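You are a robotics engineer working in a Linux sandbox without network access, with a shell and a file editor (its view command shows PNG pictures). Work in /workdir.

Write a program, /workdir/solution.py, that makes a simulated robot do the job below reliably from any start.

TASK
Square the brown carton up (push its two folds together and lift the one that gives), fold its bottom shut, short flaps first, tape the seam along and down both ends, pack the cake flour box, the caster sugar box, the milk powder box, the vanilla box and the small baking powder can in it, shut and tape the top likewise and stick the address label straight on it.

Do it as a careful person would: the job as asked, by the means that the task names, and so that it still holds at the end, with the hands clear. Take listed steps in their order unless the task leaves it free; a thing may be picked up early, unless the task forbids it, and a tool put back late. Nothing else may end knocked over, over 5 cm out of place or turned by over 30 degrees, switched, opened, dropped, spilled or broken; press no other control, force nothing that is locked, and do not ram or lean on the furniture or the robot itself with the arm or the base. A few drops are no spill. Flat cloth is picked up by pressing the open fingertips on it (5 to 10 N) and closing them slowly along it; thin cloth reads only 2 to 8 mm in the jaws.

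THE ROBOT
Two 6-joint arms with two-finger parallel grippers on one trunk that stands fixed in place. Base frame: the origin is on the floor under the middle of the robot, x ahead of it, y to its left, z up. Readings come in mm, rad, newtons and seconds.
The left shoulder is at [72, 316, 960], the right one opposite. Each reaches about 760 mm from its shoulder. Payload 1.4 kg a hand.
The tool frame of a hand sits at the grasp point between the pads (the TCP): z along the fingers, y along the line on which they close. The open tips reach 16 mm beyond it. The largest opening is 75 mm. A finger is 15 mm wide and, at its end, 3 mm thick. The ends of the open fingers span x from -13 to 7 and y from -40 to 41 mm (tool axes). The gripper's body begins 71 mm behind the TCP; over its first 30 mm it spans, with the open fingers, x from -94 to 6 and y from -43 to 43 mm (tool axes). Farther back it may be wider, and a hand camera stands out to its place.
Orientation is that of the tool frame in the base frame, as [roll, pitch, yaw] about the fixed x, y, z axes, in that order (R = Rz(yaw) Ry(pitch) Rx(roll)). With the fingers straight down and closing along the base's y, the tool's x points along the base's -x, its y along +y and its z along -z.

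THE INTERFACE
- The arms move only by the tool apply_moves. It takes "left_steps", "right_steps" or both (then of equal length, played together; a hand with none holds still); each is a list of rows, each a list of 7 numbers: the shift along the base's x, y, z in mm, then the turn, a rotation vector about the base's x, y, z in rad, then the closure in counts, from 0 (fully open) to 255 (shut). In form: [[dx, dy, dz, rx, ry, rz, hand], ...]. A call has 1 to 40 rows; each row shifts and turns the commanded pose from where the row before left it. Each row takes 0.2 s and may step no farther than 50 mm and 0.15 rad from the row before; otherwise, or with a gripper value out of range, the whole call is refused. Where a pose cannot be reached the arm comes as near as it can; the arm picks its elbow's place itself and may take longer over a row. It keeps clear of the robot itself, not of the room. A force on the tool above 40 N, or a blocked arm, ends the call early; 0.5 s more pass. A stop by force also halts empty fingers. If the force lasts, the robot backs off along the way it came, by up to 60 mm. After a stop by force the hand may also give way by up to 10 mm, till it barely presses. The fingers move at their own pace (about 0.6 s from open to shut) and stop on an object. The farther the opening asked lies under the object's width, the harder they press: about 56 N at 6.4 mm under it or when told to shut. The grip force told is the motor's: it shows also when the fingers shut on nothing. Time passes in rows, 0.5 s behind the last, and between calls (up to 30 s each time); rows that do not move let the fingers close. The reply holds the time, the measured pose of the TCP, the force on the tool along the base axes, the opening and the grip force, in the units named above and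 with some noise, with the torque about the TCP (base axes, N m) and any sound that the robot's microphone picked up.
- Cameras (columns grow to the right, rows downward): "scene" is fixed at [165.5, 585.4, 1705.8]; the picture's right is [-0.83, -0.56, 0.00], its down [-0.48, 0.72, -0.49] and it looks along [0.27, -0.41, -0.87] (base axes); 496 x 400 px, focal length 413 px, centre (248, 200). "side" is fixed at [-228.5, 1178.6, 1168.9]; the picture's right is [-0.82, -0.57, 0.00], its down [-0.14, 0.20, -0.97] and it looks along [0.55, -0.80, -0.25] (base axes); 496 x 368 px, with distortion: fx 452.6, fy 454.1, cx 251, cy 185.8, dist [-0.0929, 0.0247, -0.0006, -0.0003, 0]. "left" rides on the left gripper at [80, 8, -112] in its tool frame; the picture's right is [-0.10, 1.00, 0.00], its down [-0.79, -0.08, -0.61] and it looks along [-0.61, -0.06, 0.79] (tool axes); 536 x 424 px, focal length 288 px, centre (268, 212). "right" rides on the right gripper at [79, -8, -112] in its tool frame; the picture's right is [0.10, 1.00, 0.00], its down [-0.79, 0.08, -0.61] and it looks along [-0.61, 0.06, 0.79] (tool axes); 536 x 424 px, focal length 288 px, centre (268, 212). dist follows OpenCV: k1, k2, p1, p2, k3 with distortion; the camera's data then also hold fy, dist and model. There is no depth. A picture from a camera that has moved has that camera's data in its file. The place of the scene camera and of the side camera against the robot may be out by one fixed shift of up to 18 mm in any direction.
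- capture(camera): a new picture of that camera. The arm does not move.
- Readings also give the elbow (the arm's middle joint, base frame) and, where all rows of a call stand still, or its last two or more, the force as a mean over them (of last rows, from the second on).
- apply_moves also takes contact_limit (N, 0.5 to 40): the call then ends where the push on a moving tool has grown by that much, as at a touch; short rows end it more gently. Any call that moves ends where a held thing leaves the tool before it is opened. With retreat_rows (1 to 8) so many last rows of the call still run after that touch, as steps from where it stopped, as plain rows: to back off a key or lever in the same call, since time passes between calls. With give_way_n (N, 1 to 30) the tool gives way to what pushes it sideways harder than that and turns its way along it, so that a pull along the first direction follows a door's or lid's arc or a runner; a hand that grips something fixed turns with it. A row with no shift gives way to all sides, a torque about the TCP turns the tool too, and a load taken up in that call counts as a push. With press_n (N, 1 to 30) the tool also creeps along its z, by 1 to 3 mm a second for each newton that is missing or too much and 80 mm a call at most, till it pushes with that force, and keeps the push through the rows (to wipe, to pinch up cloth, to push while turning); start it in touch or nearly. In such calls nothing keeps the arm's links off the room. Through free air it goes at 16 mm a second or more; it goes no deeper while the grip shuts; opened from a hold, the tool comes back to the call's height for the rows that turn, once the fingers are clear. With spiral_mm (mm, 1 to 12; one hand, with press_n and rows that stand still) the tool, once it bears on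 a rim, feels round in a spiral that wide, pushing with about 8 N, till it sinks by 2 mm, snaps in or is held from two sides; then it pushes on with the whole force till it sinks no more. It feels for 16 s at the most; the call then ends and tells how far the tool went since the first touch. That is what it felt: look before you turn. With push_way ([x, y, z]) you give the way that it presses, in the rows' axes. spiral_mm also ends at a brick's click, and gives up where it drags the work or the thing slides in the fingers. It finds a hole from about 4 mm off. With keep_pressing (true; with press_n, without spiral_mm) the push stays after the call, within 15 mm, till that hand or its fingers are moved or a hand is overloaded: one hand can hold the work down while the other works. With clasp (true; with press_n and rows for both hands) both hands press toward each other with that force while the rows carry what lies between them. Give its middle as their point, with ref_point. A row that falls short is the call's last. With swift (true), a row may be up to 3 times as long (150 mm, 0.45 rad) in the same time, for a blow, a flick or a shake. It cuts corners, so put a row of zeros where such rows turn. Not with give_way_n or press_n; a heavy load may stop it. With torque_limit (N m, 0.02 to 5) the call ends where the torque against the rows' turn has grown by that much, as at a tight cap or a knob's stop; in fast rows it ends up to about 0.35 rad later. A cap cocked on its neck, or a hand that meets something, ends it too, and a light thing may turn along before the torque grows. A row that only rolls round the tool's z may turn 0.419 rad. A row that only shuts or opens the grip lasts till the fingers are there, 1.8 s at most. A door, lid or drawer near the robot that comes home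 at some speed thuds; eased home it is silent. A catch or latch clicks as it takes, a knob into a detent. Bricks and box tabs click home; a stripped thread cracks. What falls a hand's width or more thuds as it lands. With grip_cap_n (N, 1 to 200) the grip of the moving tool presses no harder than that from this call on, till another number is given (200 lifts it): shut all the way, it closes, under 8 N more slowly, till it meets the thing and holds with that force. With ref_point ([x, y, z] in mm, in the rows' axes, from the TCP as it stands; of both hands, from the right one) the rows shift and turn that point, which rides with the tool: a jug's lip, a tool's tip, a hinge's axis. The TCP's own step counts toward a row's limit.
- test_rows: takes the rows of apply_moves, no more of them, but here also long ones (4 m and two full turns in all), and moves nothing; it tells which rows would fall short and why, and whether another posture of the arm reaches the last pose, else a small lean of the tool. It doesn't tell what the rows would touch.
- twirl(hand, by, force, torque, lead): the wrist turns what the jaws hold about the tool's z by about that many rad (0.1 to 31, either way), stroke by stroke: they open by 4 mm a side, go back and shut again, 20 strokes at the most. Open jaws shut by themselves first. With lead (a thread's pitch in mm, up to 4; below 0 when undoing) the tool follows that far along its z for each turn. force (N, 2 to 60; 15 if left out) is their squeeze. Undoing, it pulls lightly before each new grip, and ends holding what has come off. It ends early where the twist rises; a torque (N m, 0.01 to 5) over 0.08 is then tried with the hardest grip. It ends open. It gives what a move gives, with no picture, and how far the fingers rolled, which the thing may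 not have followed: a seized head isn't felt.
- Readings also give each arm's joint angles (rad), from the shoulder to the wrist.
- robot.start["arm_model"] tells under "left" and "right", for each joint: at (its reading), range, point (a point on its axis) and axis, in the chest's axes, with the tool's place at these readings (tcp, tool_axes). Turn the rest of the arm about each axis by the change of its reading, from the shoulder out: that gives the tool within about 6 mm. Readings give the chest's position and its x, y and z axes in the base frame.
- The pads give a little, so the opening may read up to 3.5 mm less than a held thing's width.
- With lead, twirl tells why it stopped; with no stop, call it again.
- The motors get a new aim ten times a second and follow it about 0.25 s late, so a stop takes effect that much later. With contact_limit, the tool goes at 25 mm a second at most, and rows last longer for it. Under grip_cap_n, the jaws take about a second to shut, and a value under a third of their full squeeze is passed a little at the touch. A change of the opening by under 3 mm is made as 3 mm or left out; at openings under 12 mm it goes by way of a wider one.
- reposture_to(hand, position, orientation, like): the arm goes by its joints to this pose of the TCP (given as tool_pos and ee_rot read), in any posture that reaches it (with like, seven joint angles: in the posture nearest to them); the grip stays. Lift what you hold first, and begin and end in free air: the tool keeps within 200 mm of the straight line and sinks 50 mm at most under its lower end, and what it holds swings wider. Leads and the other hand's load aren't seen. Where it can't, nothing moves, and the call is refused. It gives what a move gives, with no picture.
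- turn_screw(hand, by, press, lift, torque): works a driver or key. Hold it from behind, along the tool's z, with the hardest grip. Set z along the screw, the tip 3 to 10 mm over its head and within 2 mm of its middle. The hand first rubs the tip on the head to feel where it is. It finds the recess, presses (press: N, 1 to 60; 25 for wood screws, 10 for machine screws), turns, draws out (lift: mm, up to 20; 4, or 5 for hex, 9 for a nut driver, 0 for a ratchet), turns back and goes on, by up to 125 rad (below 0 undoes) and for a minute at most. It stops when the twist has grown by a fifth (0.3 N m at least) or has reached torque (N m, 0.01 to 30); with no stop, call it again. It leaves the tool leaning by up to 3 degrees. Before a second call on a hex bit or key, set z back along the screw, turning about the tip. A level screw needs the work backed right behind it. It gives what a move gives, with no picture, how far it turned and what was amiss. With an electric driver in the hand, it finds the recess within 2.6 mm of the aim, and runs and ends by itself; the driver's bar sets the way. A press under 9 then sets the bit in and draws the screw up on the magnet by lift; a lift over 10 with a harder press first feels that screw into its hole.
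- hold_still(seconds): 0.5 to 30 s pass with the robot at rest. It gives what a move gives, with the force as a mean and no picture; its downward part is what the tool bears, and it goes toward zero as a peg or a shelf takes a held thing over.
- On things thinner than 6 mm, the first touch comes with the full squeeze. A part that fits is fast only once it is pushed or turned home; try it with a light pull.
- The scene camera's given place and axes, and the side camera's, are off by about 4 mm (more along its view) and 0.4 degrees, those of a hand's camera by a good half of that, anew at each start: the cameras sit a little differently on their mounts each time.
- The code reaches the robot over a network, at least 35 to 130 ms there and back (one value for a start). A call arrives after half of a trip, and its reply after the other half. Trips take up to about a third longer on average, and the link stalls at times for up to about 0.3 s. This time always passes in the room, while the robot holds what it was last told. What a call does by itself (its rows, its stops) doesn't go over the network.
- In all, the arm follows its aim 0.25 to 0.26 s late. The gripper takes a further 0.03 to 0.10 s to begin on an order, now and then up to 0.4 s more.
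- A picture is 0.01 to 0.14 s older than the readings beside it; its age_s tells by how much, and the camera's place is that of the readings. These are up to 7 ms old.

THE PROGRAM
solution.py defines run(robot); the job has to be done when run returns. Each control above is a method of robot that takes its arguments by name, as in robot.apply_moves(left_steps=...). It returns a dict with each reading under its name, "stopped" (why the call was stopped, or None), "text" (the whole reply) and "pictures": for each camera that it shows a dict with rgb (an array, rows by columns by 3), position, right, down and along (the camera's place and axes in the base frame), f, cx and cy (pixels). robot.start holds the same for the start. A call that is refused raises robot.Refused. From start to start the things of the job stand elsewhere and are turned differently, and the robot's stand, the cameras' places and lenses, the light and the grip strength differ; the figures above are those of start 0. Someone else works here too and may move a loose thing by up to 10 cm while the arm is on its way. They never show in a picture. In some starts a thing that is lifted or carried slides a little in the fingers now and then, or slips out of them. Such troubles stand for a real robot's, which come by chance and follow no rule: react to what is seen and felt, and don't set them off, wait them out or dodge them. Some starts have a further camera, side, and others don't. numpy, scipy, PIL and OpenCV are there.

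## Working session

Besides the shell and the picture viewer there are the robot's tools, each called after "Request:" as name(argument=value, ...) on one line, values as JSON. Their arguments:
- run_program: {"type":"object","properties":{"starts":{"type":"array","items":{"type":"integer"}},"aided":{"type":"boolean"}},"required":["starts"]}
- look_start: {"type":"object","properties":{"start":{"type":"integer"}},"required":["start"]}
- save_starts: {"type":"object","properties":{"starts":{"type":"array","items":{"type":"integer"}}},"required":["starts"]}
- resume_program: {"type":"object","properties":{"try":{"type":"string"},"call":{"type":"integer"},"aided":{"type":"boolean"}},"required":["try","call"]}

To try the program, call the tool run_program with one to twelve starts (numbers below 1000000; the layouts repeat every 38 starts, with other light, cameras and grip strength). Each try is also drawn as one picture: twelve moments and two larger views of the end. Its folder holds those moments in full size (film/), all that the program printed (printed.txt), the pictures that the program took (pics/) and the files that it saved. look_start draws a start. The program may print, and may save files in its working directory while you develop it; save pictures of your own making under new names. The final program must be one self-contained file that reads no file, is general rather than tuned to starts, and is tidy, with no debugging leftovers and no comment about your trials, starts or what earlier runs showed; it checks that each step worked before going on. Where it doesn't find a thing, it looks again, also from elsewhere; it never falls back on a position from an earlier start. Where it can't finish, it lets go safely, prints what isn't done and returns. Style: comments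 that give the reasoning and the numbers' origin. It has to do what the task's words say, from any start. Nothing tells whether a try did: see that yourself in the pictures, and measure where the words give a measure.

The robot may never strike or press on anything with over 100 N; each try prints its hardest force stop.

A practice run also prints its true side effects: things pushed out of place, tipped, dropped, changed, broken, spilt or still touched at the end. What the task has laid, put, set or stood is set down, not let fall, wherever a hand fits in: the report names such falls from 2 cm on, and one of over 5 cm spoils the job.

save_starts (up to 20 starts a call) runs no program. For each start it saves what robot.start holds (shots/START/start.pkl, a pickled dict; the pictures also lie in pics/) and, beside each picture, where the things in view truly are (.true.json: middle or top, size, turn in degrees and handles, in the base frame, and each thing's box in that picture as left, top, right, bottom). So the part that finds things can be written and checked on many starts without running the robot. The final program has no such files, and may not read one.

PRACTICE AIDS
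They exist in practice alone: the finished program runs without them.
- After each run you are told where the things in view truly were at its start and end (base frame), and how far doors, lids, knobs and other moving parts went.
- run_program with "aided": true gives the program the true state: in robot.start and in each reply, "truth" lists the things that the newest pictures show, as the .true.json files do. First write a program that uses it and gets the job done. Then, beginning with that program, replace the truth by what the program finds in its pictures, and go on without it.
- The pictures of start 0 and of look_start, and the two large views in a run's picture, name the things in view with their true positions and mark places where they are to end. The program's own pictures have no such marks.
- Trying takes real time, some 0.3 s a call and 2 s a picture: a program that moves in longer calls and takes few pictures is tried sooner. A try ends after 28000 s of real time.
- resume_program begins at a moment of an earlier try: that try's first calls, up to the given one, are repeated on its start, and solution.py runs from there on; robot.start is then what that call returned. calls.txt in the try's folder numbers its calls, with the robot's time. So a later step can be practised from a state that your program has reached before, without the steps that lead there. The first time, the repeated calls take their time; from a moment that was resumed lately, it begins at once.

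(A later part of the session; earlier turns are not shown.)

```bash
cd /workdir && cat src/b_room.py src/c_sight.py src/d_carton.py src/e_things.py
```

```text
# ----------------------------------------------------------------------------------------------
# Keeping clear: the things are boxes, and an arm is a cloud of points and balls.
# ----------------------------------------------------------------------------------------------
TABLE = 740.0


class Box:
    def __init__(self, p, R, size):
        self.p, self.R, self.size = np.asarray(p, float), R, np.asarray(size, float)

    def corners(self):
        return self.p + (np.array(list(product((-0.5, 0.5), repeat=3))) * self.size) @ self.R.T


def gaps(balls, boxes):
    """The least distance from balls (x, y, z, radius) to each box; below zero they are inside."""
    axes = np.array([box.R for box in boxes])
    local = balls[:, :3] @ axes - np.einsum("bi,bij->bj", np.array([box.p for box in boxes]), axes)[:, None]
    over = np.abs(local) - np.array([box.size for box in boxes])[:, None] / 2
    return (np.linalg.norm(np.maximum(over, 0), axis=2) + np.minimum(over.max(2), 0) - balls[:, 3]).min(1)


def apartness(a, b):
    return (cdist(a[:, :3], b[:, :3]) - a[:, 3:] - b[:, 3]).min()


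def carried(balls, p, R):
    return np.column_stack([p + balls[:, :3] @ R.T, balls[:, 3]])


def rod(a, b, radius, count):
    return np.column_stack([np.linspace(a, b, count), np.full(count, radius)])


# The gripper in tool axes, as stated and as measured in the scene camera's pictures: a finger is a
# wedge from its 20 x 3 mm end to its 110 x 25 mm root; behind come rail, motor and camera.
FINGER = np.vstack([rod((x0, y0, 16), (x1, y1, -58), 0, 8) for y0, y1 in ((0, 0), (3, 25))
                    for x0, x1 in zip(np.linspace(-13, 7, 5), np.linspace(-107, 7, 5))])
HAND_BODY = np.vstack([rod((x, -33, -75), (x, 33, -75), 12, 5) for x in np.linspace(-88, -6, 5)]
                      + [rod((-44, 0, -110), (-44, 0, -170), 30, 3), rod((-83, 0, -98), (-83, 0, -98), 18, 1),
                         rod((0, 0, -122), (55, 0, -122), 8, 4), rod((82, -8, -123), (82, 8, -123), 21, 2)])


def arm_balls(hand, q, width, held=None):
    """The arm from the elbow on, with what it holds (balls in tool axes)."""
    p, R, points, axes = chain(hand, q)
    finger, normal = FINGER + [0, width / 2, 0, 0], -SIDE[hand] * axes[4]
    on_tool = [finger, finger * [1, -1, 1, 1], HAND_BODY] + ([] if held is None else [held])
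    knuckle = points[3] - 40 * normal
    return np.vstack([carried(np.vstack(on_tool), p, R), rod(points[4] - 70 * normal, points[4] - 40 * normal, 32, 2),
                      rod(knuckle - 14 * axes[3], knuckle + 14 * axes[3], 35, 2), rod(points[2], points[3], 30, 8)])


class Room:
    """The things round the arms, each a list of boxes under its name."""

    def __init__(self):
        # The robot's beam is taken 8 mm larger all round, as the robot keeps its arms that far from it.
        square = np.eye(3)
        self.things = {"table": [Box((700, 0, TABLE - 50), square, (1060, 1800, 100))],
                       "robot": [Box((34, 0, 830), square, (284, 856, 82)), Box((0, 0, 1300), square, (70, 70, 900))]}

    def boxes(self, but=()):
        return [box for name, boxes in self.things.items() if name not in but for box in boxes]

    def clearance(self, balls, others=None, but=()):
        least = gaps(balls, self.boxes(but)).min()
        if others is not None:
            least = min(least, apartness(balls, others))
        return least

    def route(self, arm, goal, others):
        """Postures that take an arm to a goal, with as wide a margin as can be had."""
        for margin, leeway in ((24, 2), (12, 5), (5, 10)):
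            way = self.way_with(margin, leeway, arm, goal, others)
            if way:
                return way
        raise Trouble(f"the {arm.hand} arm finds no free way to {np.round(goal[0])}")

    def way_with(self, margin, leeway, arm, goal, others):
        """Near an end that has less than the margin, what it has less the leeway will do.

        The shortest way over a net of postures is tried, and where it fails that link is struck out.
        """
        hand, width = arm.hand, max(arm.width, 75 * (1 - arm.grip / 255))

        def free(q):
            return self.clearance(arm_balls(hand, q, width, arm.held), others)

        ends = [joints_for(hand, *pose[:2])[0] for pose in (arm.aim, goal)]
        allowed = [(pose, free(q)) for pose, q in zip((arm.aim, goal), ends)]

        def fine(q):
            here = pose_at(hand, q)
            return free(q) >= min(margin, *(have - leeway + 0.2 * np.linalg.norm(here[0] - pose[0]) for pose, have in allowed))

        def steps(a, b):
            count = int(np.abs((b - a) * JOINT_LEVER).sum() / 22) + 1
            return [a + (b - a) * (k + 1) / count for k in range(count)]

        dice, nodes, verdicts = np.random.default_rng(0), list(ends), {}
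        for spread in (0, 0.12, 0.25, 0.4, 0.5):
            if spread:
                near = [joints_for(hand, p + far * way, R)[0] for p, R in (arm.aim[:2], goal[:2]) for far in (250 * spread, 500 * spread)
                        for way in (Z, -R[:, 2], unit(Z - R[:, 2]), SIDE[hand] * Y, unit(SIDE[hand] * Y - R[:, 2]), -X, X)]
                near += [ends[0] + dice.uniform(-0.1, 1.1) * (ends[1] - ends[0]) + dice.normal(0, spread, 6) for _ in range(50)]
                nodes += [q for q in np.clip(near, *(JOINT_RANGE + [0.06, -0.06]).T)
                          if joints_for(hand, *pose_at(hand, q))[1] > 0.03 and fine(q)]
            lengths = cdist(np.array(nodes) * JOINT_LEVER, np.array(nodes) * JOINT_LEVER) + 40
            for _ in range(120):
                for (i, j), good in verdicts.items():
                    lengths[i, j] *= good
                before = dijkstra(lengths, indices=0, return_predecessors=True)[1]
                if before[1] < 0:
                    break
                way = [1]
                while way[0] != 0:
                    way.insert(0, before[way[0]])
                for i, j in zip(way, way[1:]):
                    if (i, j) not in verdicts:
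                        between_them = steps(nodes[i], nodes[j])
                        verdicts[i, j] = verdicts[j, i] = all(map(fine, between_them[1::2] + between_them[::2]))
                    if not verdicts[i, j]:
                        break
                else:
                    return [nodes[i] for i in way]
        return None
# ----------------------------------------------------------------------------------------------
# Seeing: a thing of known shape is laid over the pictures so that its edges fall on theirs.
# ----------------------------------------------------------------------------------------------
# The twelve edges of a unit cube: their ends, and the normals of the two faces that meet there.
CUBE_FACES = np.array([[a * u, b * v] for u, v in ((Y, Z), (Z, X), (X, Y)) for a, b in product((-1, 1), repeat=2)])
CUBE_ENDS = np.array([[(u + v + s * cross(u, v)) / 2 for s in (-1, 1)] for u, v in CUBE_FACES])


def box_edges(boxes):
    return (np.vstack([box.p + (CUBE_ENDS * box.size) @ box.R.T for box in boxes] + [np.zeros((0, 2, 3))]),
            np.vstack([CUBE_FACES @ box.R.T for box in boxes] + [np.zeros((0, 2, 3))]))


def ring_edges(middle, radius, facing):
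    """A level circle as edges of some 6 mm; facing is 1 for a top's rim and -1 for a foot's."""
    count = int(radius)
    angles = np.linspace(0, 2 * np.pi, count + 1)
    out = np.column_stack([np.cos(angles), np.sin(angles), 0 * angles])
    rim = middle + radius / np.cos(np.pi / count) * out
    return np.stack([rim[:-1], rim[1:]], 1), np.stack([(out[:-1] + out[1:]) / 2, np.tile(facing * Z, (count, 1))], 1)


class Thing:
    """A rigid thing. In its own axes: boxes and rings that show as edges, and boxes for its bulk.

    A coloured one has paint: its hue (degrees), its least saturation, and points that show them.
    """

    paint = None
    spread = (10, 10, 3, 0, 0, 6)    # how far a first guess of its figures (see changed) may be off

    def __init__(self, p, parts=(), rings=(), bulk=None, paint=None):
        self.p, self.R, self.parts, self.bulk, self.paint = vec(*p), np.eye(3), parts, bulk or parts, paint
        self.own_edges = [np.vstack(rows) for rows in zip(box_edges(parts), *(ring_edges(*ring) for ring in rings))]

    pose = property(lambda self: (self.p, self.R))

    def but(self, **changes):
        other = copy(self)
        vars(other).update(changes)
        return other

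    def at(self, p, R):
        return self.but(p=p, R=R)

    def changed(self, by):
        """Shifted by the first three figures (mm) and turned by the next three (degrees)."""
        return self.at(self.p + by[:3], turned(np.radians(by[3:6])) @ self.R)

    def placed(self, boxes):
        return [Box(self.p + self.R @ box.p, self.R @ box.R, box.size) for box in boxes]

    def boxes(self):
        return self.placed(self.bulk)

    def solids(self):
        return self.placed(self.parts)

    def edges(self):
        return self.p + self.own_edges[0] @ self.R.T, self.own_edges[1] @ self.R.T

    def variants(self):
        return [self]

    def matched(self, views, others):
        return fitted(self, self.spread, views, others)

    def refined(self, views, corrected, others):
        return self, corrected


def crossed(starts, ends, boxes):
    """Which of the straight lines from starts to ends touch one of the boxes."""
    if not boxes:
        return np.zeros(len(starts), bool)
    axes, half = np.array([box.R for box in boxes]), np.array([box.size for box in boxes])[:, None] / 2
    start, way = (starts - np.array([box.p for box in boxes])[:, None]) @ axes, (ends - starts) @ axes + 1e-9
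    low, high = (-half - start) / way, (half - start) / way
    enter, leave = np.minimum(low, high).max(2), np.maximum(low, high).min(2)
    return ((enter < leave) & (leave > 0) & (enter < 1)).any(0)


class Spots:
    """Points along a thing's edges, step mm apart, but for edges that lie flush with another face."""

    def __init__(self, thing, step=8.0, only=None):
        ends, faces = thing.edges()
        counts = np.round(np.linalg.norm(ends[:, 1] - ends[:, 0], axis=1) / step + 0.05).astype(int)
        counts = np.maximum(counts, np.linalg.norm(ends[:, 1] - ends[:, 0], axis=1) > 5)
        if only is not None:
            counts *= np.isin(np.arange(len(counts)), only)
        edge = np.repeat(np.arange(len(counts)), counts)
        share = (np.arange(len(edge)) - (np.cumsum(counts) - counts)[edge] + 0.5) / counts[edge]
        points, self.solids = ends[edge, 0] + share[:, None] * (ends[edge, 1] - ends[edge, 0]), thing.solids()
        beyond = [points + 1.2 * faces[edge, k] - 0.6 * faces[edge, 1 - k] for k in (0, 1)]
        kept = ~(crossed(beyond[0], beyond[0], self.solids) | crossed(beyond[1], beyond[1], self.solids))
        self.edge, self.share, self.points, self.faces = edge[kept], share[kept, None], points[kept], faces[edge[kept]]
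        self.along = ends[self.edge, 1] - ends[self.edge, 0]
        self.along /= np.linalg.norm(self.along, axis=1, keepdims=True)

    def on(self, thing):
        """The same points, on the thing as changed."""
        ends = thing.edges()[0][self.edge]
        return ends[:, 0] + self.share * (ends[:, 1] - ends[:, 0])

    def unhidden(self, view, others):
        facing = np.einsum("nki,ni->nk", self.faces, view.p - self.points).max(1) > 0
        return facing & ~crossed(self.points + 0.4 * self.faces.sum(1), view.p, self.solids + others)

    def seen(self, view, others):
        """The numbers of the points that a picture shows, their pixels, and the edges' normals there."""
        pixels = view.project(self.points)
        which = np.flatnonzero(view.shows(pixels) & self.unhidden(view, others))
        along = view.project(self.points[which] + self.along[which]) - pixels[which]
        return which, pixels[which], along[:, ::-1] * [-1, 1] / (np.linalg.norm(along, axis=1, keepdims=True) + 1e-9)


def edge_strength(gradients, normals):
    """How clear an edge with these normals is (0 to 1); the table's grain makes about 0.02 a pixel."""
    x, y = normals[..., :1], normals[..., 1:]
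    across, along = gradients[..., :3] * x + gradients[..., 3:] * y, gradients[..., 3:] * x - gradients[..., :3] * y
    steep = np.maximum(np.linalg.norm(across, axis=-1) - 1.5 * np.linalg.norm(along, axis=-1), 0)
    return steep / (steep + 0.035)


def nearest_edges(view, pixels, normals, reach):
    """For each pixel, how far along its normal the likeliest edge within about reach lies, and its strength."""
    offsets = np.arange(-np.ceil(2 * reach) - 1, np.ceil(2 * reach) + 1.1, 0.5 if reach < 2 else 1)
    lines, along = pixels[:, None] + offsets[:, None] * normals[:, None], normals[:, None, ::-1] * [-1, 1]
    strength = edge_strength(sum(view.gradients_at(lines + k * along) for k in (-2, 0, 2)) / 3, normals[:, None])
    before, here, after = strength[:, :-2], strength[:, 1:-1], strength[:, 2:]
    peaks = here * (here >= before) * (here > after)
    best = np.arange(len(pixels)), (peaks * np.exp(-0.5 * (offsets[1:-1] / reach) ** 2)).argmax(1)
    between_steps = (after - before)[best] / np.maximum(2 * (2 * here - before - after)[best], 1e-6)
    return offsets[1:-1][best[1]] + np.clip(between_steps, -0.5, 0.5) * (offsets[1] - offsets[0]), peaks[best]


def support(thing, views, others, only=None, reach=1.2):
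    """The summed strength of the pictures' edges that lie on the thing's, and the number of points seen."""
    spots, total, count = Spots(thing, only=only), 0.0, 0
    for view in views:
        _, pixels, normals = spots.seen(view, others)
        if len(pixels):
            offset, strength = nearest_edges(view, pixels, normals, reach)
            total, count = total + strength @ np.exp(-0.5 * (offset / reach) ** 2), count + len(pixels)
    return total, count


def edge_equations(thing, free, views, others, reach):
    """Normal matrix and gradient of the edges' misfit, over the thing's free figures and the cameras' poses."""
    spots, count = Spots(thing), int(free.sum())
    slopes = np.stack([spots.on(thing.changed(0.1 * one)) - spots.points for one in np.eye(len(free))[free]], 2) / 0.1
    matrix, gradient = np.zeros((count + 6 * len(views),) * 2), np.zeros(count + 6 * len(views))
    for i, view in enumerate(views):
        which, pixels, normals = spots.seen(view, others)
        if len(which):
            offset, strength = nearest_edges(view, pixels, normals, reach)
            by_point, by_camera = (np.einsum("nk,nki->ni", normals, s) for s in pixel_slopes(view, spots.points[which]))
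            rows = np.hstack([np.einsum("ni,nij->nj", by_point, slopes[which]), by_camera])
            weight = strength / (1 + (offset / reach) ** 2) / reach ** 2
            mine = np.r_[:count, count + 6 * i:count + 6 * i + 6]
            matrix[np.ix_(mine, mine)] += rows.T * weight @ rows
            gradient[mine] -= rows.T @ (weight * offset)
    return matrix, gradient


def fitted(thing, spread, views, others, reaches=(4, 3, 3, 2, 2, 1.5, 1.2, 1, 1)):
    """The thing moved onto the edges, and the pictures' poses with the play that this shows.

    spread tells by how much each of the thing's figures may be off.
    """
    spread = np.asarray(spread, float)
    free, views = spread > 0, [copy(view) for view in views]
    stiffness = block_diag(np.diag(spread[free] ** -2), *(np.linalg.inv(view.doubt) for view in views))
    moved, count = np.zeros(len(stiffness)), int(free.sum())
    for reach in reaches:
        matrix, gradient = edge_equations(thing, free, views, others, reach)
        step = -np.linalg.solve(matrix + stiffness, gradient + stiffness @ moved)
        moved += step
        thing = thing.changed(np.eye(len(free))[free].T @ step[:count])
        for view, own in zip(views, step[count:].reshape(-1, 6)):
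            view.p, view.R = view.p + own[:3], turned(own[3:]) @ view.R
    return thing, views


# For a thing close to a hand, seen by its camera: what counts is its place relative to the hand.
ON_HAND, CLOSE_REACHES = np.diag(np.repeat([0.3, 0.001], 3) ** 2), (8, 6, 4, 3, 3, 2, 2, 1.5, 1.2, 1)


def paint_shown(thing, view, shifts=np.zeros((1, 3))):
    """For each shift, how far the picture has the thing's colour where it would then be (0 to 1)."""
    if thing.paint is None:
        return np.zeros(len(shifts))
    hue, saturation, points = thing.paint
    return view.coloured(view.project(thing.p + points @ thing.R.T + shifts[:, None]), hue, saturation).mean(1)


def likeliest(thing, views, shifts, turns, count):
    """The best few, with their scores, of all places that a thing takes by these shifts and turns (degrees) about the upright."""
    scores = np.zeros((len(turns), len(shifts)))
    for k, turn in enumerate(turns):
        turned_thing = thing.changed(vec(0, 0, 0, 0, 0, turn))
        spots = Spots(turned_thing, 14.0)
        for view in views:
            which = spots.unhidden(view, [])
            points = spots.points[which] + shifts[:, None]
            middle = spots.points[which] + shifts.mean(0)
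            along = view.project(middle + spots.along[which]) - view.project(middle)
            scores[k] += view.near_edges(view.project(points), np.arctan2(along[:, 1], along[:, 0])).sum(1)
            scores[k] += 0.6 * len(middle) * paint_shown(turned_thing, view, shifts)
    found = []
    for _ in range(count):
        k, j = np.unravel_index(scores.argmax(), scores.shape)
        found.append((scores[k, j], thing.changed(np.r_[shifts[j], 0, 0, turns[k]])))
        scores[np.ix_(np.abs(turns - turns[k]) < 7, np.linalg.norm(shifts - shifts[j], axis=1) < 14)] = -np.inf
    return found


def grid(ahead, across, step):
    """Level shifts of up to so many mm ahead or back, and to either side."""
    return np.array(list(product(*(step * np.arange(-int(far / step), int(far / step) + 1) for far in (ahead, across)), [0.0])))


def merit(thing, views, others):
    """How well the pictures bear a thing out. Chance gives up to 0.4 or so; little in view counts as little."""
    total, seen = np.transpose([support(thing, [view], others) for view in views])
    colour = seen @ [paint_shown(thing, view)[0] for view in views]
    return (total.sum() if thing.paint is None else 0.6 * total.sum() + 0.7 * colour) / (seen.sum() + 15)


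def found(thing, views, others, shifts, turns, count=3):
    """The best fit from among the likeliest places, and its merit."""
    guesses = [guess for variant in thing.variants() for guess in likeliest(variant, views, shifts, np.asarray(turns, float), count)]
    fits = [guess.matched(views, others) for _, guess in sorted(guesses, key=lambda pair: -pair[0])[:count]]
    best, corrected = max(fits, key=lambda fit: merit(*fit, others))
    best, corrected = best.refined(views, corrected, others)
    return best, merit(best, corrected, others)
# ----------------------------------------------------------------------------------------------
# The carton: four walls round a parallelogram, and eight flaps. Sizes as measured in pictures.
# ----------------------------------------------------------------------------------------------
LONG, WIDE, HIGH, FLAP, CARD = 220.0, 150.0, 101.0, 75.0, 3.5
UP, DOWN = 1, -1
NEAR, FAR = "near", "far"
WALLS = (LEFT, RIGHT, NEAR, FAR)
OUTWARD = {LEFT: 1, RIGHT: -1, NEAR: 1, FAR: -1}
OPPOSITE = {**OTHER, NEAR: FAR, FAR: NEAR}
FLAPS = list(product((UP, DOWN), WALLS))


class Carton(Thing):
    """Middle p, and axes R: along the seam to the left, toward the robot, and up to the end being worked on.

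    skew is the angle by which the end walls have risen from flat (90 degrees: square), and flaps
    holds how far each (end, wall) flap is folded in (90 degrees: shut). taped names the ends that are.
    """

    def __init__(self, p, R, skew=90.0):
        self.p, self.R, self.skew, self.flaps, self.taped = p, R, skew, dict.fromkeys(FLAPS, 0.0), ()

    along = property(lambda self: unit(self.R[:, 0] * [1, 1, 0]))
    away = property(lambda self: cross(self.along, Z))
    stands = property(lambda self: abs(self.R[2, 2]) > 0.5)
    # Short flaps that are folded in keep the walls square; without them the carton shears at a touch.
    firm = property(lambda self: any(min(self.flaps[end, hand] for hand in SIDE) > 45 for end in (UP, DOWN)))
    top = property(lambda self: self.p + (HIGH / 2 + CARD) * Z)

    def changed(self, by):
        """As for any thing; further figures change the skew and then the flaps' angles."""
        by = np.pad(by, (0, 15 - len(by)))
        return super().changed(by).but(skew=self.skew + by[6], flaps={key: self.flaps[key] + more for key, more in zip(FLAPS, by[7:])})

    def folded(self, **angles):
        """With the named upper flaps at these angles."""
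        return self.but(flaps={**self.flaps, **{(UP, wall): angle for wall, angle in angles.items()}})

    def put(self, x, y, heading):
        """Slid to this place, with the seam at this azimuth."""
        return self.at(vec(x, y, self.p[2]), rot(Z, heading - azimuth(self.along)) @ self.R)

    def resting(self, gap=0.0):
        """Raised or lowered till its lowest corner is this far over the table."""
        return self.at(self.p + (TABLE + gap - min(box.corners()[:, 2].min() for box in self.boxes())) * Z, self.R)

    def ends_swapped(self):
        """The same carton, with its sides named as after half a turn about the upright."""
        return self.but(R=self.R * [-1, -1, 1], flaps={(end, wall): self.flaps[end, OPPOSITE[wall]] for end, wall in FLAPS})

    def faces_swapped(self):
        """The same carton, with its sides named as after half a turn about the seam."""
        return self.but(R=self.R * [1, -1, -1], skew=180 - self.skew, taped=tuple(-end for end in self.taped),
                        flaps={(end, wall): self.flaps[-end, wall if wall in SIDE else OPPOSITE[wall]] for end, wall in FLAPS})

    def encloses(self, p, margin=0.0):
        return (np.abs((p - self.p) @ self.R)[:2] < vec(LONG, WIDE) / 2 + margin).all()

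    def wall(self, name):
        """The middle of a wall's inner face, its outward normal, its direction and its width."""
        (along, toward, up), s = self.R.T, OUTWARD[name]
        across = toward * sind(self.skew) + along * cosd(self.skew)
        if name in SIDE:
            return self.p + s * LONG / 2 * along, s * cross(across, up), across, WIDE
        return self.p + s * WIDE / 2 * across, s * toward, along, LONG

    def flap(self, wall, angle=None, end=UP):
        """The middle of a flap's crease, the way from there to its free edge, and its outward normal."""
        angle = self.flaps[end, wall] if angle is None else angle
        (middle, out, _, _), up = self.wall(wall), end * self.R[:, 2]
        # The short flaps' creases lie one card's thickness farther in, so that the long ones shut over them.
        crease = middle + (HIGH / 2 - CARD * (wall in SIDE)) * up
        return crease, up * cosd(angle) - out * sind(angle), out * cosd(angle) + up * sind(angle)

    def boxes(self):
        """The flaps in the order of FLAPS, then the walls."""
        panels = []
        for end, wall in FLAPS:
            crease, way, normal = self.flap(wall, end=end)
            width = WIDE - 2 * CARD if wall in SIDE else LONG
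            panels.append(Box(crease + FLAP / 2 * way + CARD / 2 * normal, frame(way, y=normal), (width, CARD, FLAP)))
        for middle, out, _, width in map(self.wall, WALLS):
            panels.append(Box(middle + CARD / 2 * out, frame(self.R[:, 2], y=out), (width, CARD, HIGH)))
        return panels

    solids = boxes

    def edges(self):
        return box_edges(self.boxes())

    def variants(self):
        return [self.but(skew=self.skew + more) for more in ((0, -8, 8, -16, 16) if self.stands and not self.firm else (0,))]

    def matched(self, views, others):
        if not self.stands:
            return fitted(self, (10, 10, 2 + 4 * abs(sind(2 * self.skew)), 0, 0, 6, 0.1 * (self.skew - 2)), views, others)
        return fitted(self, (8, 8, 2, 0, 0, 4, 5), views, others, (4, 3, 2, 1.5))

    def refined(self, views, corrected, others):
        """The card's two faces give twin edges, so the fit is also begun 6 mm off. Flaps spring back by
        amounts that differ, so each loose upper one is tried at all angles, with a bonus for the expected one."""
        if not self.stands:
            return self, corrected
        starts = (self.changed(np.r_[6 * way, 0, 0, 0]) for way in (self.along, self.away, -self.along, -self.away))
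        carton, corrected = max([(self, corrected), *(start.matched(views, others) for start in starts)], key=lambda fit: merit(*fit, others))
        for k, wall in enumerate(() if UP in self.taped else WALLS):
            def score(angle):
                total, seen = support(carton.folded(**{wall: angle}), corrected, others, range(12 * k, 12 * k + 12), 2.0)
                return total - 0.33 * seen + 8 * (abs(angle - self.flaps[UP, wall]) < 12)
            carton = carton.folded(**{wall: max(np.arange(-68, 105, 4.0), key=score)})
        flaps = [(4 if end == UP else 2) * (end not in self.taped) for end, _ in FLAPS]
        return fitted(carton, (5, 5, 2, 0.7, 0.7, 3, 4, *flaps), views, others, (3, 2, 2, 1.5, 1.2, 1))
# ----------------------------------------------------------------------------------------------
# The other things, with sizes as measured in pictures. All start at the middle of where they may be.
# ----------------------------------------------------------------------------------------------
TRAY_FLOOR, BOARD_TOP = TABLE + 4, TABLE + 8
FLOUR, SUGAR, MILK, VANILLA, CAN = "cake flour box", "caster sugar box", "milk powder box", "vanilla box", "baking powder can"


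def block(middle, *size):
    return Box(middle, np.eye(3), size)


def packet(hue, *size):
    """A box on the tray. Its faces bear white labels, so its colour shows near their rims."""
    rim = np.array([(x, y, 0.5) for x, y in product((-0.46, -0.2, 0.2, 0.46), (-0.43, 0.43))]) * size
    return Thing((450, 420, TRAY_FLOOR + size[2] / 2), [block(0 * Z, *size)], paint=(hue, 0.15, rim))


GOODS = {FLOUR: packet(219, 110, 55, 40), SUGAR: packet(341, 90, 50, 35), MILK: packet(135, 70, 45, 30),
         VANILLA: packet(274, 75, 30, 28),
         # Of the can, the borders of the orange on its lid and side show best.
         CAN: Thing((450, 420, TRAY_FLOOR + 20), (), [(20 * Z, 20.5, 1), (13 * Z, 24.6, -1), (-16 * Z, 24.6, -1)],
                    [block(0 * Z, 50, 50, 40)], (28, 0.42, np.array(list(product((-10, 10), (-10, 10), (-5, 10))))))}
TRAY = Thing((430, 390, TABLE + 6), [block(0 * Z, 220, 320, 12)])
BOARD = Thing((470, -390, TABLE + 4), [block(0 * Z, 340, 280, 8)])
LEAFLET = Thing((660, 60, TABLE), [Box(rot(Y, 30) @ vec(1, 0, 148.5), rot(Y, 30), (2, 420, 297))],
                bulk=[Box(rot(Y, 30) @ vec(20, 0, 148.5), rot(Y, 30), (40, 420, 297))])
TABLE_EDGE = Thing((290, 0, TABLE), [block(0 * Z, 0.2, 900, 0.2)])
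FEEDER = Thing((420, -450, BOARD_TOP + 37), [block(0 * Z, 107, 119, 73)])
LABEL_LENGTH, LABEL_WIDTH = 114.0, 76.0
# Its glaring white looks larger than it is, and so nearer: the label's height is not left to the fit.
LABEL = Thing((390, -450, BOARD_TOP + 75), [block(0 * Z, LABEL_LENGTH, LABEL_WIDTH, 0.4)]).but(spread=(10, 10, 0, 0, 0, 6))
# The tape gun lies on its side: x from the handle to the roller, z up. Tape runs from the roll over the roller.
ROLL, ROLLER, HANDLE = vec(35.5, 9.3, 0), vec(142, -50, 0), vec(-87.5, -17, 0)
GUN = Thing((480, -300, BOARD_TOP + 29), [block(HANDLE, 127, 21, 28)],
            [(ROLL + 23.7 * Z, 53, 1), (ROLL + 23.7 * Z, 37.4, 1), (ROLLER + 24 * Z, 12, 1)],
            [block(HANDLE, 127, 22, 28), block(ROLL, 100, 100, 58), block(vec(115, -38, 0), 78, 48, 56)],
            (0, 0.3, np.array([ROLL + vec(x, y, 24) for x, y in product((-18, 18), repeat=2)]
                              + [HANDLE + vec(x, 0, 10) for x in (-50, -17, 17, 50)])))


def flat_carton():
    """The carton as it comes: bottom flaps toward the robot, the end walls risen by 2 degrees."""
    return Carton(vec(450, 20, TABLE + CARD + WIDE / 2 * sind(2)), np.column_stack([Y, -Z, -X]), 2.0)


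def bulk_of(things, but):
    return [box for name, thing in things.items() if name != but for box in thing.boxes()]
```

```bash
cd /workdir && cat src/f_poses.py src/g_job.py src/z_run.py
```

```text
# ----------------------------------------------------------------------------------------------
# How the hands meet the things. The angles keep the gripper's body and camera off the flaps.
# ----------------------------------------------------------------------------------------------
TIP = vec(-3, 0, 16)       # the middle of the shut fingers' end
TIP_CORNERS = np.array(list(product((-13, 7), (-3, 3), (16.0,))))
TOE = vec(7, 0, 16)        # the end of the fingers' straight side
SOLE = vec(-57, 0, -17)    # the middle of their sloping side, which is 110 mm long


def with_point(p, R, point=TIP):
    """The pose that puts a point of the tool at p."""
    return p - R @ point, R


def touching(p, normal, R):
    """The pose in which the shut fingers' foremost corner meets, at p, a face with this normal."""
    return with_point(p, R, TIP_CORNERS[np.argmin(TIP_CORNERS @ (normal @ R))])


def shifted(pose, by):
    return pose[0] + by, pose[1]


def backed(pose, by):
    return shifted(pose, -by * pose[1][:, 2])


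def leaning(hand, along, lean, tilt):
    """Fingers down and closing along a line, their tips leant inward along it and tilted away from the robot."""
    away = cross(along, Z)
    return rot(along, -tilt) @ rot(away, -SIDE[hand] * lean) @ pointing(0, azimuth(away))


def short_flap_push(carton, hand, angle, tilt, gap=0.0, out=56.0):
    """The fingertip on a short flap, so far out from the crease; the hand rights itself as it goes into the carton."""
    crease, way, normal = carton.flap(hand, angle)
    R = leaning(hand, carton.along, np.interp(angle, (-25, 0, 90, 150, 170), (42, 36, 24, 2, -4)), np.interp(angle, (45, 120), (tilt, 10)))
    return with_point(crease + out * way + (CARD + gap) * normal - 20 * carton.away, R, TIP - 3 * SIDE[hand] * Y)


def short_flap_splay(carton, hand, angle, tilt, gap=0.0):
    """The fingertip on a short flap's inner face."""
    crease, way, normal = carton.flap(hand, angle)
    R = leaning(hand, carton.along, np.interp(angle or 0, (-110, 0), (20, 2)), tilt)
    return touching(crease + 56 * way - gap * normal - 15 * (hand == RIGHT) * carton.away, -normal, R)


def flap_pinch(carton, wall, angle, lean, aside, out, bend=0.0):
    """The left jaws round a long flap, aside of its middle and so far out from its crease, leant from its left end."""
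    crease, way, normal = carton.flap(wall, angle)
    inward, along = -way * cosd(bend) - normal * sind(bend), carton.R[:, 0]
    return (crease + out * way + CARD / 2 * normal + aside * along,
            frame(inward * cosd(lean) - along * sind(lean), x=along * cosd(lean) + inward * sind(lean)))


def from_the_end(hand, along, lean):
    """Fingers closing across the seam, leant in from the hand's own end of it."""
    return frame(-Z * cosd(lean) - SIDE[hand] * along * sind(lean), x=SIDE[hand] * along)


def sole_down(p, toe_way, lean):
    """The sloping side laid level at p, the tips toward toe_way: a press 110 mm long."""
    return with_point(p, rot(toe_way, -lean) @ frame(toe_way * sind(37) - Z * cosd(37), x=toe_way), SOLE)


def astride(carton, height, lean):
    """The left fingertips to either side of the seam, 25 mm from its left end."""
    return with_point(carton.top + 85 * carton.along + height * Z, from_the_end(LEFT, carton.along, lean), TOE)


def holding(thing, hold):
    """The tool's pose when it has a thing there; hold is the thing's pose in tool axes."""
    R = thing.R @ hold[1].T
    return thing.p - R @ hold[0], R


def hold_of(thing, pose):
    return pose[1].T @ (thing.p - pose[0]), pose[1].T @ thing.R


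def gun_grasp(gun):
    """The handle taken close behind the roll, where the gun droops least, with the camera toward the roller."""
    return gun.p + gun.R @ vec(-42, HANDLE[1], -6), frame(-gun.R[:, 2], x=gun.R[:, 0])


def gun_pivot_grasp(gun, cant=0, tilt=10):
    """The handle taken the other way round, as the wrist's range allows it where the gun lies."""
    return gun.p + gun.R @ vec(-72, HANDLE[1], 0), gun.R @ rot(X, cant) @ pointing(tilt)


def gun_on(carton, along, height, rake, aside=0.0):
    """The gun with its roller's middle at this place over the seam; with a rake of 0 it points straight down."""
    ahead = -Z * cosd(rake) - carton.along * sind(rake)
    R = np.column_stack([ahead, cross(carton.R[:, 1], ahead), carton.R[:, 1]])
    return GUN.at(carton.top + along * carton.along + height * Z + aside * carton.away - R @ ROLLER, R)


def end_clasp(hand, p, along, gap, tilt):
    """A fingertip on an end wall, on the line through p."""
    s = SIDE[hand]
    return touching(p + s * (LONG / 2 + CARD + gap) * along, s * along, rot(Z, -s * 12) @ leaning(hand, along, 38, tilt))
# ----------------------------------------------------------------------------------------------
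# The job's footing: what is known of the things, where to look from, and where the work is easiest.
# ----------------------------------------------------------------------------------------------
CARTON, TAPE_GUN, ADDRESS, LABEL_FEEDER = "carton", "tape gun", "address label", "label feeder"
PARKED = {hand: (vec(330, 470 * s, 990), pointing(20, 10 * s)) for hand, s in SIDE.items()}
SURE = 0.45      # a merit above what chance gives
EASY = 10.0      # a margin (see Job.ease) that leaves nothing to wish for
ENOUGH = 3.0     # and one that will do
HEADINGS = range(95, 131, 5)    # of the seam: the right hand's gun needs its right end turned from the robot
# Changes to a viewpoint that is out of reach: swing round the target, height (degrees), distance, roll.
VIEW_CHANGES = sorted(product((0, 15, -15, 35, -35), (0, 10, -10, 20), (0, -50, 60, -110), (0, 30, -30)),
                      key=lambda c: abs(c[0]) + abs(c[1]) + abs(c[2]) / 5 + abs(c[3]) / 3)


class Work:
    """Key poses of a piece of work, as stages {hand: pose}, for each of its choices; earlier ones are preferred.

    A stage may name the carton as it then stands, for the hands' bodies to clear. touches names what the fingers may touch.
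    slack is added to the joints' margin where that is not the point.
    """

    def __init__(self, stages, *choices, touches=(), width=8.0, enough=EASY, slack=0.0):
        self.stages, self.choices = stages, list(product(*choices))
        self.touches, self.width, self.enough, self.slack = touches, width, enough, slack


class Job(Robot):
    def __init__(self, link):
        super().__init__(link)
        self.things = {}
        self.table_edge = None
        self.gun_home = None     # where the tape gun lay at first
        self.gun_rest = None     # and where it lies between the strips
        self.packed = []
        self.doubted = None      # the thing that the last close look did not bear out
        self.hold = None         # the gun's pose in the right hand's tool axes

    carton = property(lambda self: self.things[CARTON])

    def note(self, name, thing):
        self.things[name], self.room.things[name] = thing, thing.boxes()

    def forget(self, name):
        del self.room.things[name]
        return self.things.pop(name)

    def under_hand(self, hand, thing, hold):
        """Where a thing that has just left the hand is to be looked for."""
        p, R = self.arm[hand].pose()
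        return thing.at(vec(*(p + R @ hold[0])[:2], thing.p[2]), rot(Z, azimuth(R @ hold[1][:, 0])))

    @staticmethod
    def bearing(hand, target):
        """From this side a hand looks at a target most easily."""
        return azimuth(vec(60, 300 * SIDE[hand], 0) - target) + 14

    def viewpoint(self, hand, target, swing, far, height, others):
        """A free pose that has the target 20 degrees off the fingers, in the middle of the picture's clear part."""
        for more_swing, higher, farther, roll in VIEW_CHANGES:
            way = rot(Z, self.bearing(hand, target) + swing + more_swing) @ vec(cosd(height + higher), 0, sind(height + higher))
            pose = with_point(target + (far + farther) * way, frame(-way, x=-Z) @ rot(Z, roll) @ rot(Y, 20), vec(80, 8 * SIDE[hand], -112))
            if self.arm[hand].room(pose) > 0.08 and self.room.clearance(arm_balls(hand, joints_for(hand, *pose)[0], 0), others) > 35:
                return pose
        raise Trouble(f"the {hand} camera finds no place to look from")

    def pictures(self, target, hands, swing=0.0, far=400.0, height=45.0):
        goals = {hand: PARKED[hand] for hand in SIDE if self.arm[hand].held is None}
        others = None
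        for hand in hands:
            goals[hand] = self.viewpoint(hand, target, swing, far, height, others)
            others = self.arm[hand].balls(joints_for(hand, *goals[hand])[0])
        self.travel(goals)
        # Shut jaws hide the least; they are shut only here, where nothing can get between them.
        self.grip({hand: SHUT for hand in hands}, wait=4 if any(self.arm[hand].width > 3 for hand in hands) else 1)
        return [self.look(hand) for hand in hands]

    def locate(self, name, *guesses, hands=SIDE):
        """Find a thing where it is expected; failing that, in any of the guessed states round there, from more sides."""
        guesses = guesses or (self.things[name],)
        self.note(name, guesses[0])
        hands, others, views = [hand for hand in hands if self.arm[hand].held is None], bulk_of(self.things, name), []
        for swing, far in ((0, 400), (-35, 480), (35, 480)):
            views += self.pictures(guesses[0].p + 20 * Z, hands, swing, far)
            thing, sure = found(guesses[0], views, others, grid(36, 36, 6), range(-12, 13, 3))
            if sure < SURE:
                thing, sure = max((found(guess, views, others, grid(130, 130, 8), range(-48, 49, 4)) for guess in guesses),
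                                  key=lambda fit: fit[1])
            if sure >= SURE:
                self.note(name, thing)
                return thing
        raise Trouble(f"the {name} is not to be seen")

    def confirm(self, name, *hands):
        """A last look from close by: someone may have moved the thing while the hands were on their way.

        Such a look shows little, so it is not repeated if one from afar has since found the thing at the same place.
        """
        thing, others, doubted = self.things[name], bulk_of(self.things, name), self.doubted
        self.doubted = None
        if doubted is None or distance(doubted.pose, thing.pose) > 12:
            if merit(*fitted(thing, (2, 2, 2, 0, 0, 1), [self.look(hand) for hand in hands], others), others) < 0.3:
                self.doubted = thing
                raise Trouble(f"the {name} is not where it was")

    def approach(self, goals, name=CARTON, still=()):
        """Go to the poses from which a step begins; an idle hand keeps out of the way."""
        self.travel({**PARKED, **goals})
        hands = [hand for hand in goals if hand not in still]
        self.settle(*hands, tries=2)
        self.confirm(name, *hands)

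    def ease(self, stages, touches=(), width=8.0, floor=-np.inf, slack=0.0):
        """The least margin at these stages: in mm to the things, and in hundredths of a radian to the joints' ends."""
        postures = [{hand: joints_for(hand, *stage[hand][:2], self.arm[hand].offset) for hand in SIDE if hand in stage} for stage in stages]
        least = slack + min(100 * room for posture in postures for _, room in posture.values())
        boxes = self.room.boxes((CARTON, *touches))
        for stage, posture in zip(stages, postures):
            if least <= floor:
                break
            arms = [arm_balls(hand, q, width) for hand, (q, _) in posture.items()]
            balls = np.vstack(arms)
            least = min(least, gaps(balls, boxes).min())
            if len(arms) == 2:
                least = min(least, apartness(*arms) - 20)    # the robot itself keeps its arms some 20 mm apart
            if CARTON in stage:
                # The balls enclose the bodies generously, and a flap gives way.
                least = min(least, gaps(balls[balls[:, 3] > 0], stage[CARTON].boxes()).min() + 8)
        return least

    def best_choice(self, work, thing, floor=-np.inf):
        best = floor, work.choices[0]
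        for choice in work.choices:
            ease = self.ease(work.stages(thing, *choice), work.touches, work.width, best[0], work.slack)
            best = max(best, (ease, choice), key=lambda pair: pair[0])
            if ease >= work.enough:
                break
        return best

    def choose(self, work, thing=None):
        ease, choice = self.best_choice(work, thing or self.carton)
        if ease < -ENOUGH:
            raise Trouble("the hands have no room for the next step")
        return choice

    def suits(self, works, carton):
        return all(self.best_choice(work, carton, 0)[0] >= ENOUGH for work in works)

    def best_place(self, works, places):
        """Of (carton, cost) pairs, the carton that leaves these works the widest margins; None if none will do."""
        best, chosen = np.exp(ENOUGH / 4), None
        for carton, cost in sorted(places, key=lambda place: place[1]):
            for work in works:
                if cost < best:
                    cost += np.exp(-min(self.best_choice(work, carton, -4 * np.log(best - cost))[0], 2 * EASY) / 4)
            if cost < best - 1e-6:
                best, chosen = cost, carton
        return chosen

    def standing_place(self, works, later, carton, headings=HEADINGS):
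        """The best place for these works, and if it can be for the later ones too.

        The erect carton is to stand all on the table, with room to turn: its corners lie 138 mm out.
        """
        places = []
        for x, y in product(range(370, 491, 12), range(-100, 181, 20)):
            gap = self.room.clearance(np.array([[x, y, TABLE + 4, 138]]), but=(CARTON, "table"))
            for heading in headings:
                inside = x - LONG / 2 * abs(cosd(heading)) - WIDE / 2 * sind(heading) - self.table_edge
                way = np.linalg.norm(carton.p[:2] - (x, y)) + 2 * abs(heading - azimuth(carton.along))
                places.append((carton.put(x, y, heading), np.exp(-gap / 8) + np.exp(-(inside + 15) / 8) + way / 3000))
        place = self.best_place([*later, *works], places) or self.best_place(works, places)
        require(place, "there is no place on the table where the arms can do the next step")
        return place

    def back_off(self, arm):
        """Let go of any flap, and leave by whichever way is the freest."""
        if self.room.clearance(arm.balls()) < 25:
            if arm.held is None:
                self.grip({arm.hand: jaws(arm.width + 20 * (arm.grip == SHUT and arm.width > 1))})
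            back = -arm.aim[1][:, 2]
            ways = [shifted(arm.aim, far * unit(way)) for far in (70, 40, 15) for way in (back, back + Z, Z)]
            self.lead(arm.hand, max(ways, key=lambda pose: min(self.room.clearance(arm.balls(joints_for(arm.hand, *pose)[0])),
                                                               1000 * arm.room(pose))), speed=60, wait=1)
        if arm.astray:
            self.restate(arm)

    def withdraw(self):
        """Get both hands free. A move that is cut short on the way is no reason to leave out the others."""
        for move in (self.relax, *(lambda arm=arm: self.back_off(arm) for arm in self.arm.values())):
            for _ in range(2):
                with suppress(Trouble):
                    move()
                    break

    def attempt(self, what, step, look_again=None, done=lambda: False, tries=4):
        """Do a step, which raises Trouble unless it sees its result; after trouble, back off, look and try again.

        Unless told otherwise, it is the carton that is looked for.
        """
        for count in range(tries + 1):
            try:
                if count:
                    self.withdraw()
                    (look_again or (lambda: self.locate(CARTON)))()
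                    if done():
                        return None
                if count < tries:
                    return step()
            except Trouble as trouble:
                print(f"While trying to {what}: {trouble}.")
        raise Trouble(f"could not {what}")


def look_round(job):
    """Calibrate the arms, and find all things on the table."""
    calibration = survey(job)
    seen_by = {hand: [view for view in calibration.views if view.hand == hand] for hand in SIDE}
    middle = [view for view in calibration.views if abs(view.p[1]) < 260]

    heights = {}

    def search(name, thing, views, shifts, turns, least=SURE):
        views, others, heights[name] = list(views), bulk_of(job.things, name), thing.p[2]
        for swing in (0, -40, 40, None):
            guess, sure = found(thing, views, others, shifts, turns)
            if sure >= least:
                return job.note(name, guess)
            require(swing is not None, f"the {name} is not to be seen")
            views += job.pictures(guess.p if swing else thing.p, [LEFT if thing.p[1] > 0 else RIGHT], swing, 480)

    search("leaflet", LEAFLET, middle, grid(160, 180, 8), range(-27, 28, 3))
    search(CARTON, flat_carton(), middle, grid(160, 200, 8), range(-36, 37, 3))
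    search("board", BOARD, seen_by[RIGHT], grid(130, 130, 8), range(-24, 25, 3), 0.38)
    for name in (FLOUR, SUGAR, MILK, VANILLA):
        search(name, GOODS[name], seen_by[LEFT], grid(260, 260, 8), range(0, 180, 10))
    calibration.refine(job.things, heights)
    for arm in job.arm.values():
        arm.aim = arm.pose()
    for name, thing in job.things.items():
        job.note(name, thing)
    search(CAN, GOODS[CAN], seen_by[LEFT], grid(260, 260, 4), [0])
    search("tray", TRAY, seen_by[LEFT], grid(170, 170, 8), range(0, 180, 4))
    board = job.things["board"]
    for name, thing in ((TAPE_GUN, GUN), (ADDRESS, LABEL), (LABEL_FEEDER, FEEDER)):
        search(name, thing.at(vec(*board.p[:2], thing.p[2]), board.R), seen_by[RIGHT], grid(130, 130, 6), range(-12, 13, 3))
    job.gun_home = job.things[TAPE_GUN]

    # The table reaches at least as far as the things on it do, but for a corner that may overhang.
    nearest = min(box.corners()[:, 0].min() for name in (CARTON, "board", "tray") for box in job.things[name].boxes()) + 20
    views = job.pictures(vec(nearest - 50, 0, TABLE), [LEFT], -70, 460) + job.pictures(vec(nearest - 50, 0, TABLE), [RIGHT], 42, 460)
    edge, sure = found(TABLE_EDGE.at(vec(nearest - 70, 0, TABLE), np.eye(3)), views, bulk_of(job.things, None), grid(80, 0, 4), (-2, 0, 2))
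    job.table_edge = edge.p[0] if sure >= SURE else nearest
# ----------------------------------------------------------------------------------------------
# The job from beginning to end.
# ----------------------------------------------------------------------------------------------
def get_gun_ready(job):
    job.gun_rest = gun_resting_place(job)
    move_gun(job, "turn the tape gun", job.gun_rest)


def erect_carton(job):
    job.attempt("square the carton up", lambda: square_up(job), lambda: find_lying(job, job.carton.skew), lambda: is_square(job.carton))


def stand_carton(job):
    lay = job.carton
    job.attempt("stand the carton up", lambda: carry(job, [], shutting(job)), lambda: job.locate(CARTON, job.carton, lay), lambda: job.carton.stands)


def shut_bottom(job):
    fold_shut(job, 166)


def tape_bottom(job):
    tape_seam(job, [CLASP])


def set_upright(job):
    job.attempt("turn the carton over", lambda: turn_over(job), lambda: find_rolled(job), lambda: UP not in job.carton.taped)


def shut_top(job):
    fold_shut(job, 140)


def tape_top(job):
    tape_seam(job, [])


def put_gun_back(job):
    move_gun(job, "put the tape gun back", job.gun_home)


STEPS = [("finding the things", look_round), ("readying the tape gun", get_gun_ready), ("squaring the carton up", erect_carton),
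         ("standing it up", stand_carton), ("folding the bottom shut", shut_bottom), ("taping the bottom", tape_bottom),
         ("turning the carton over", set_upright), ("packing", pack_goods), ("folding the top shut", shut_top),
         ("taping the top", tape_top), ("sticking the label on", stick_label), ("putting the tape gun back", put_gun_back)]


def run(robot):
    job = Job(robot)
    for k, (_, step) in enumerate(STEPS):
        try:
            step(job)
        except Trouble as trouble:
            print(f"Stopped: {trouble}. Not done: {', '.join(name for name, _ in STEPS[k:])}.")
            break
    job.withdraw()
    with suppress(Trouble):
        job.travel(PARKED)
```

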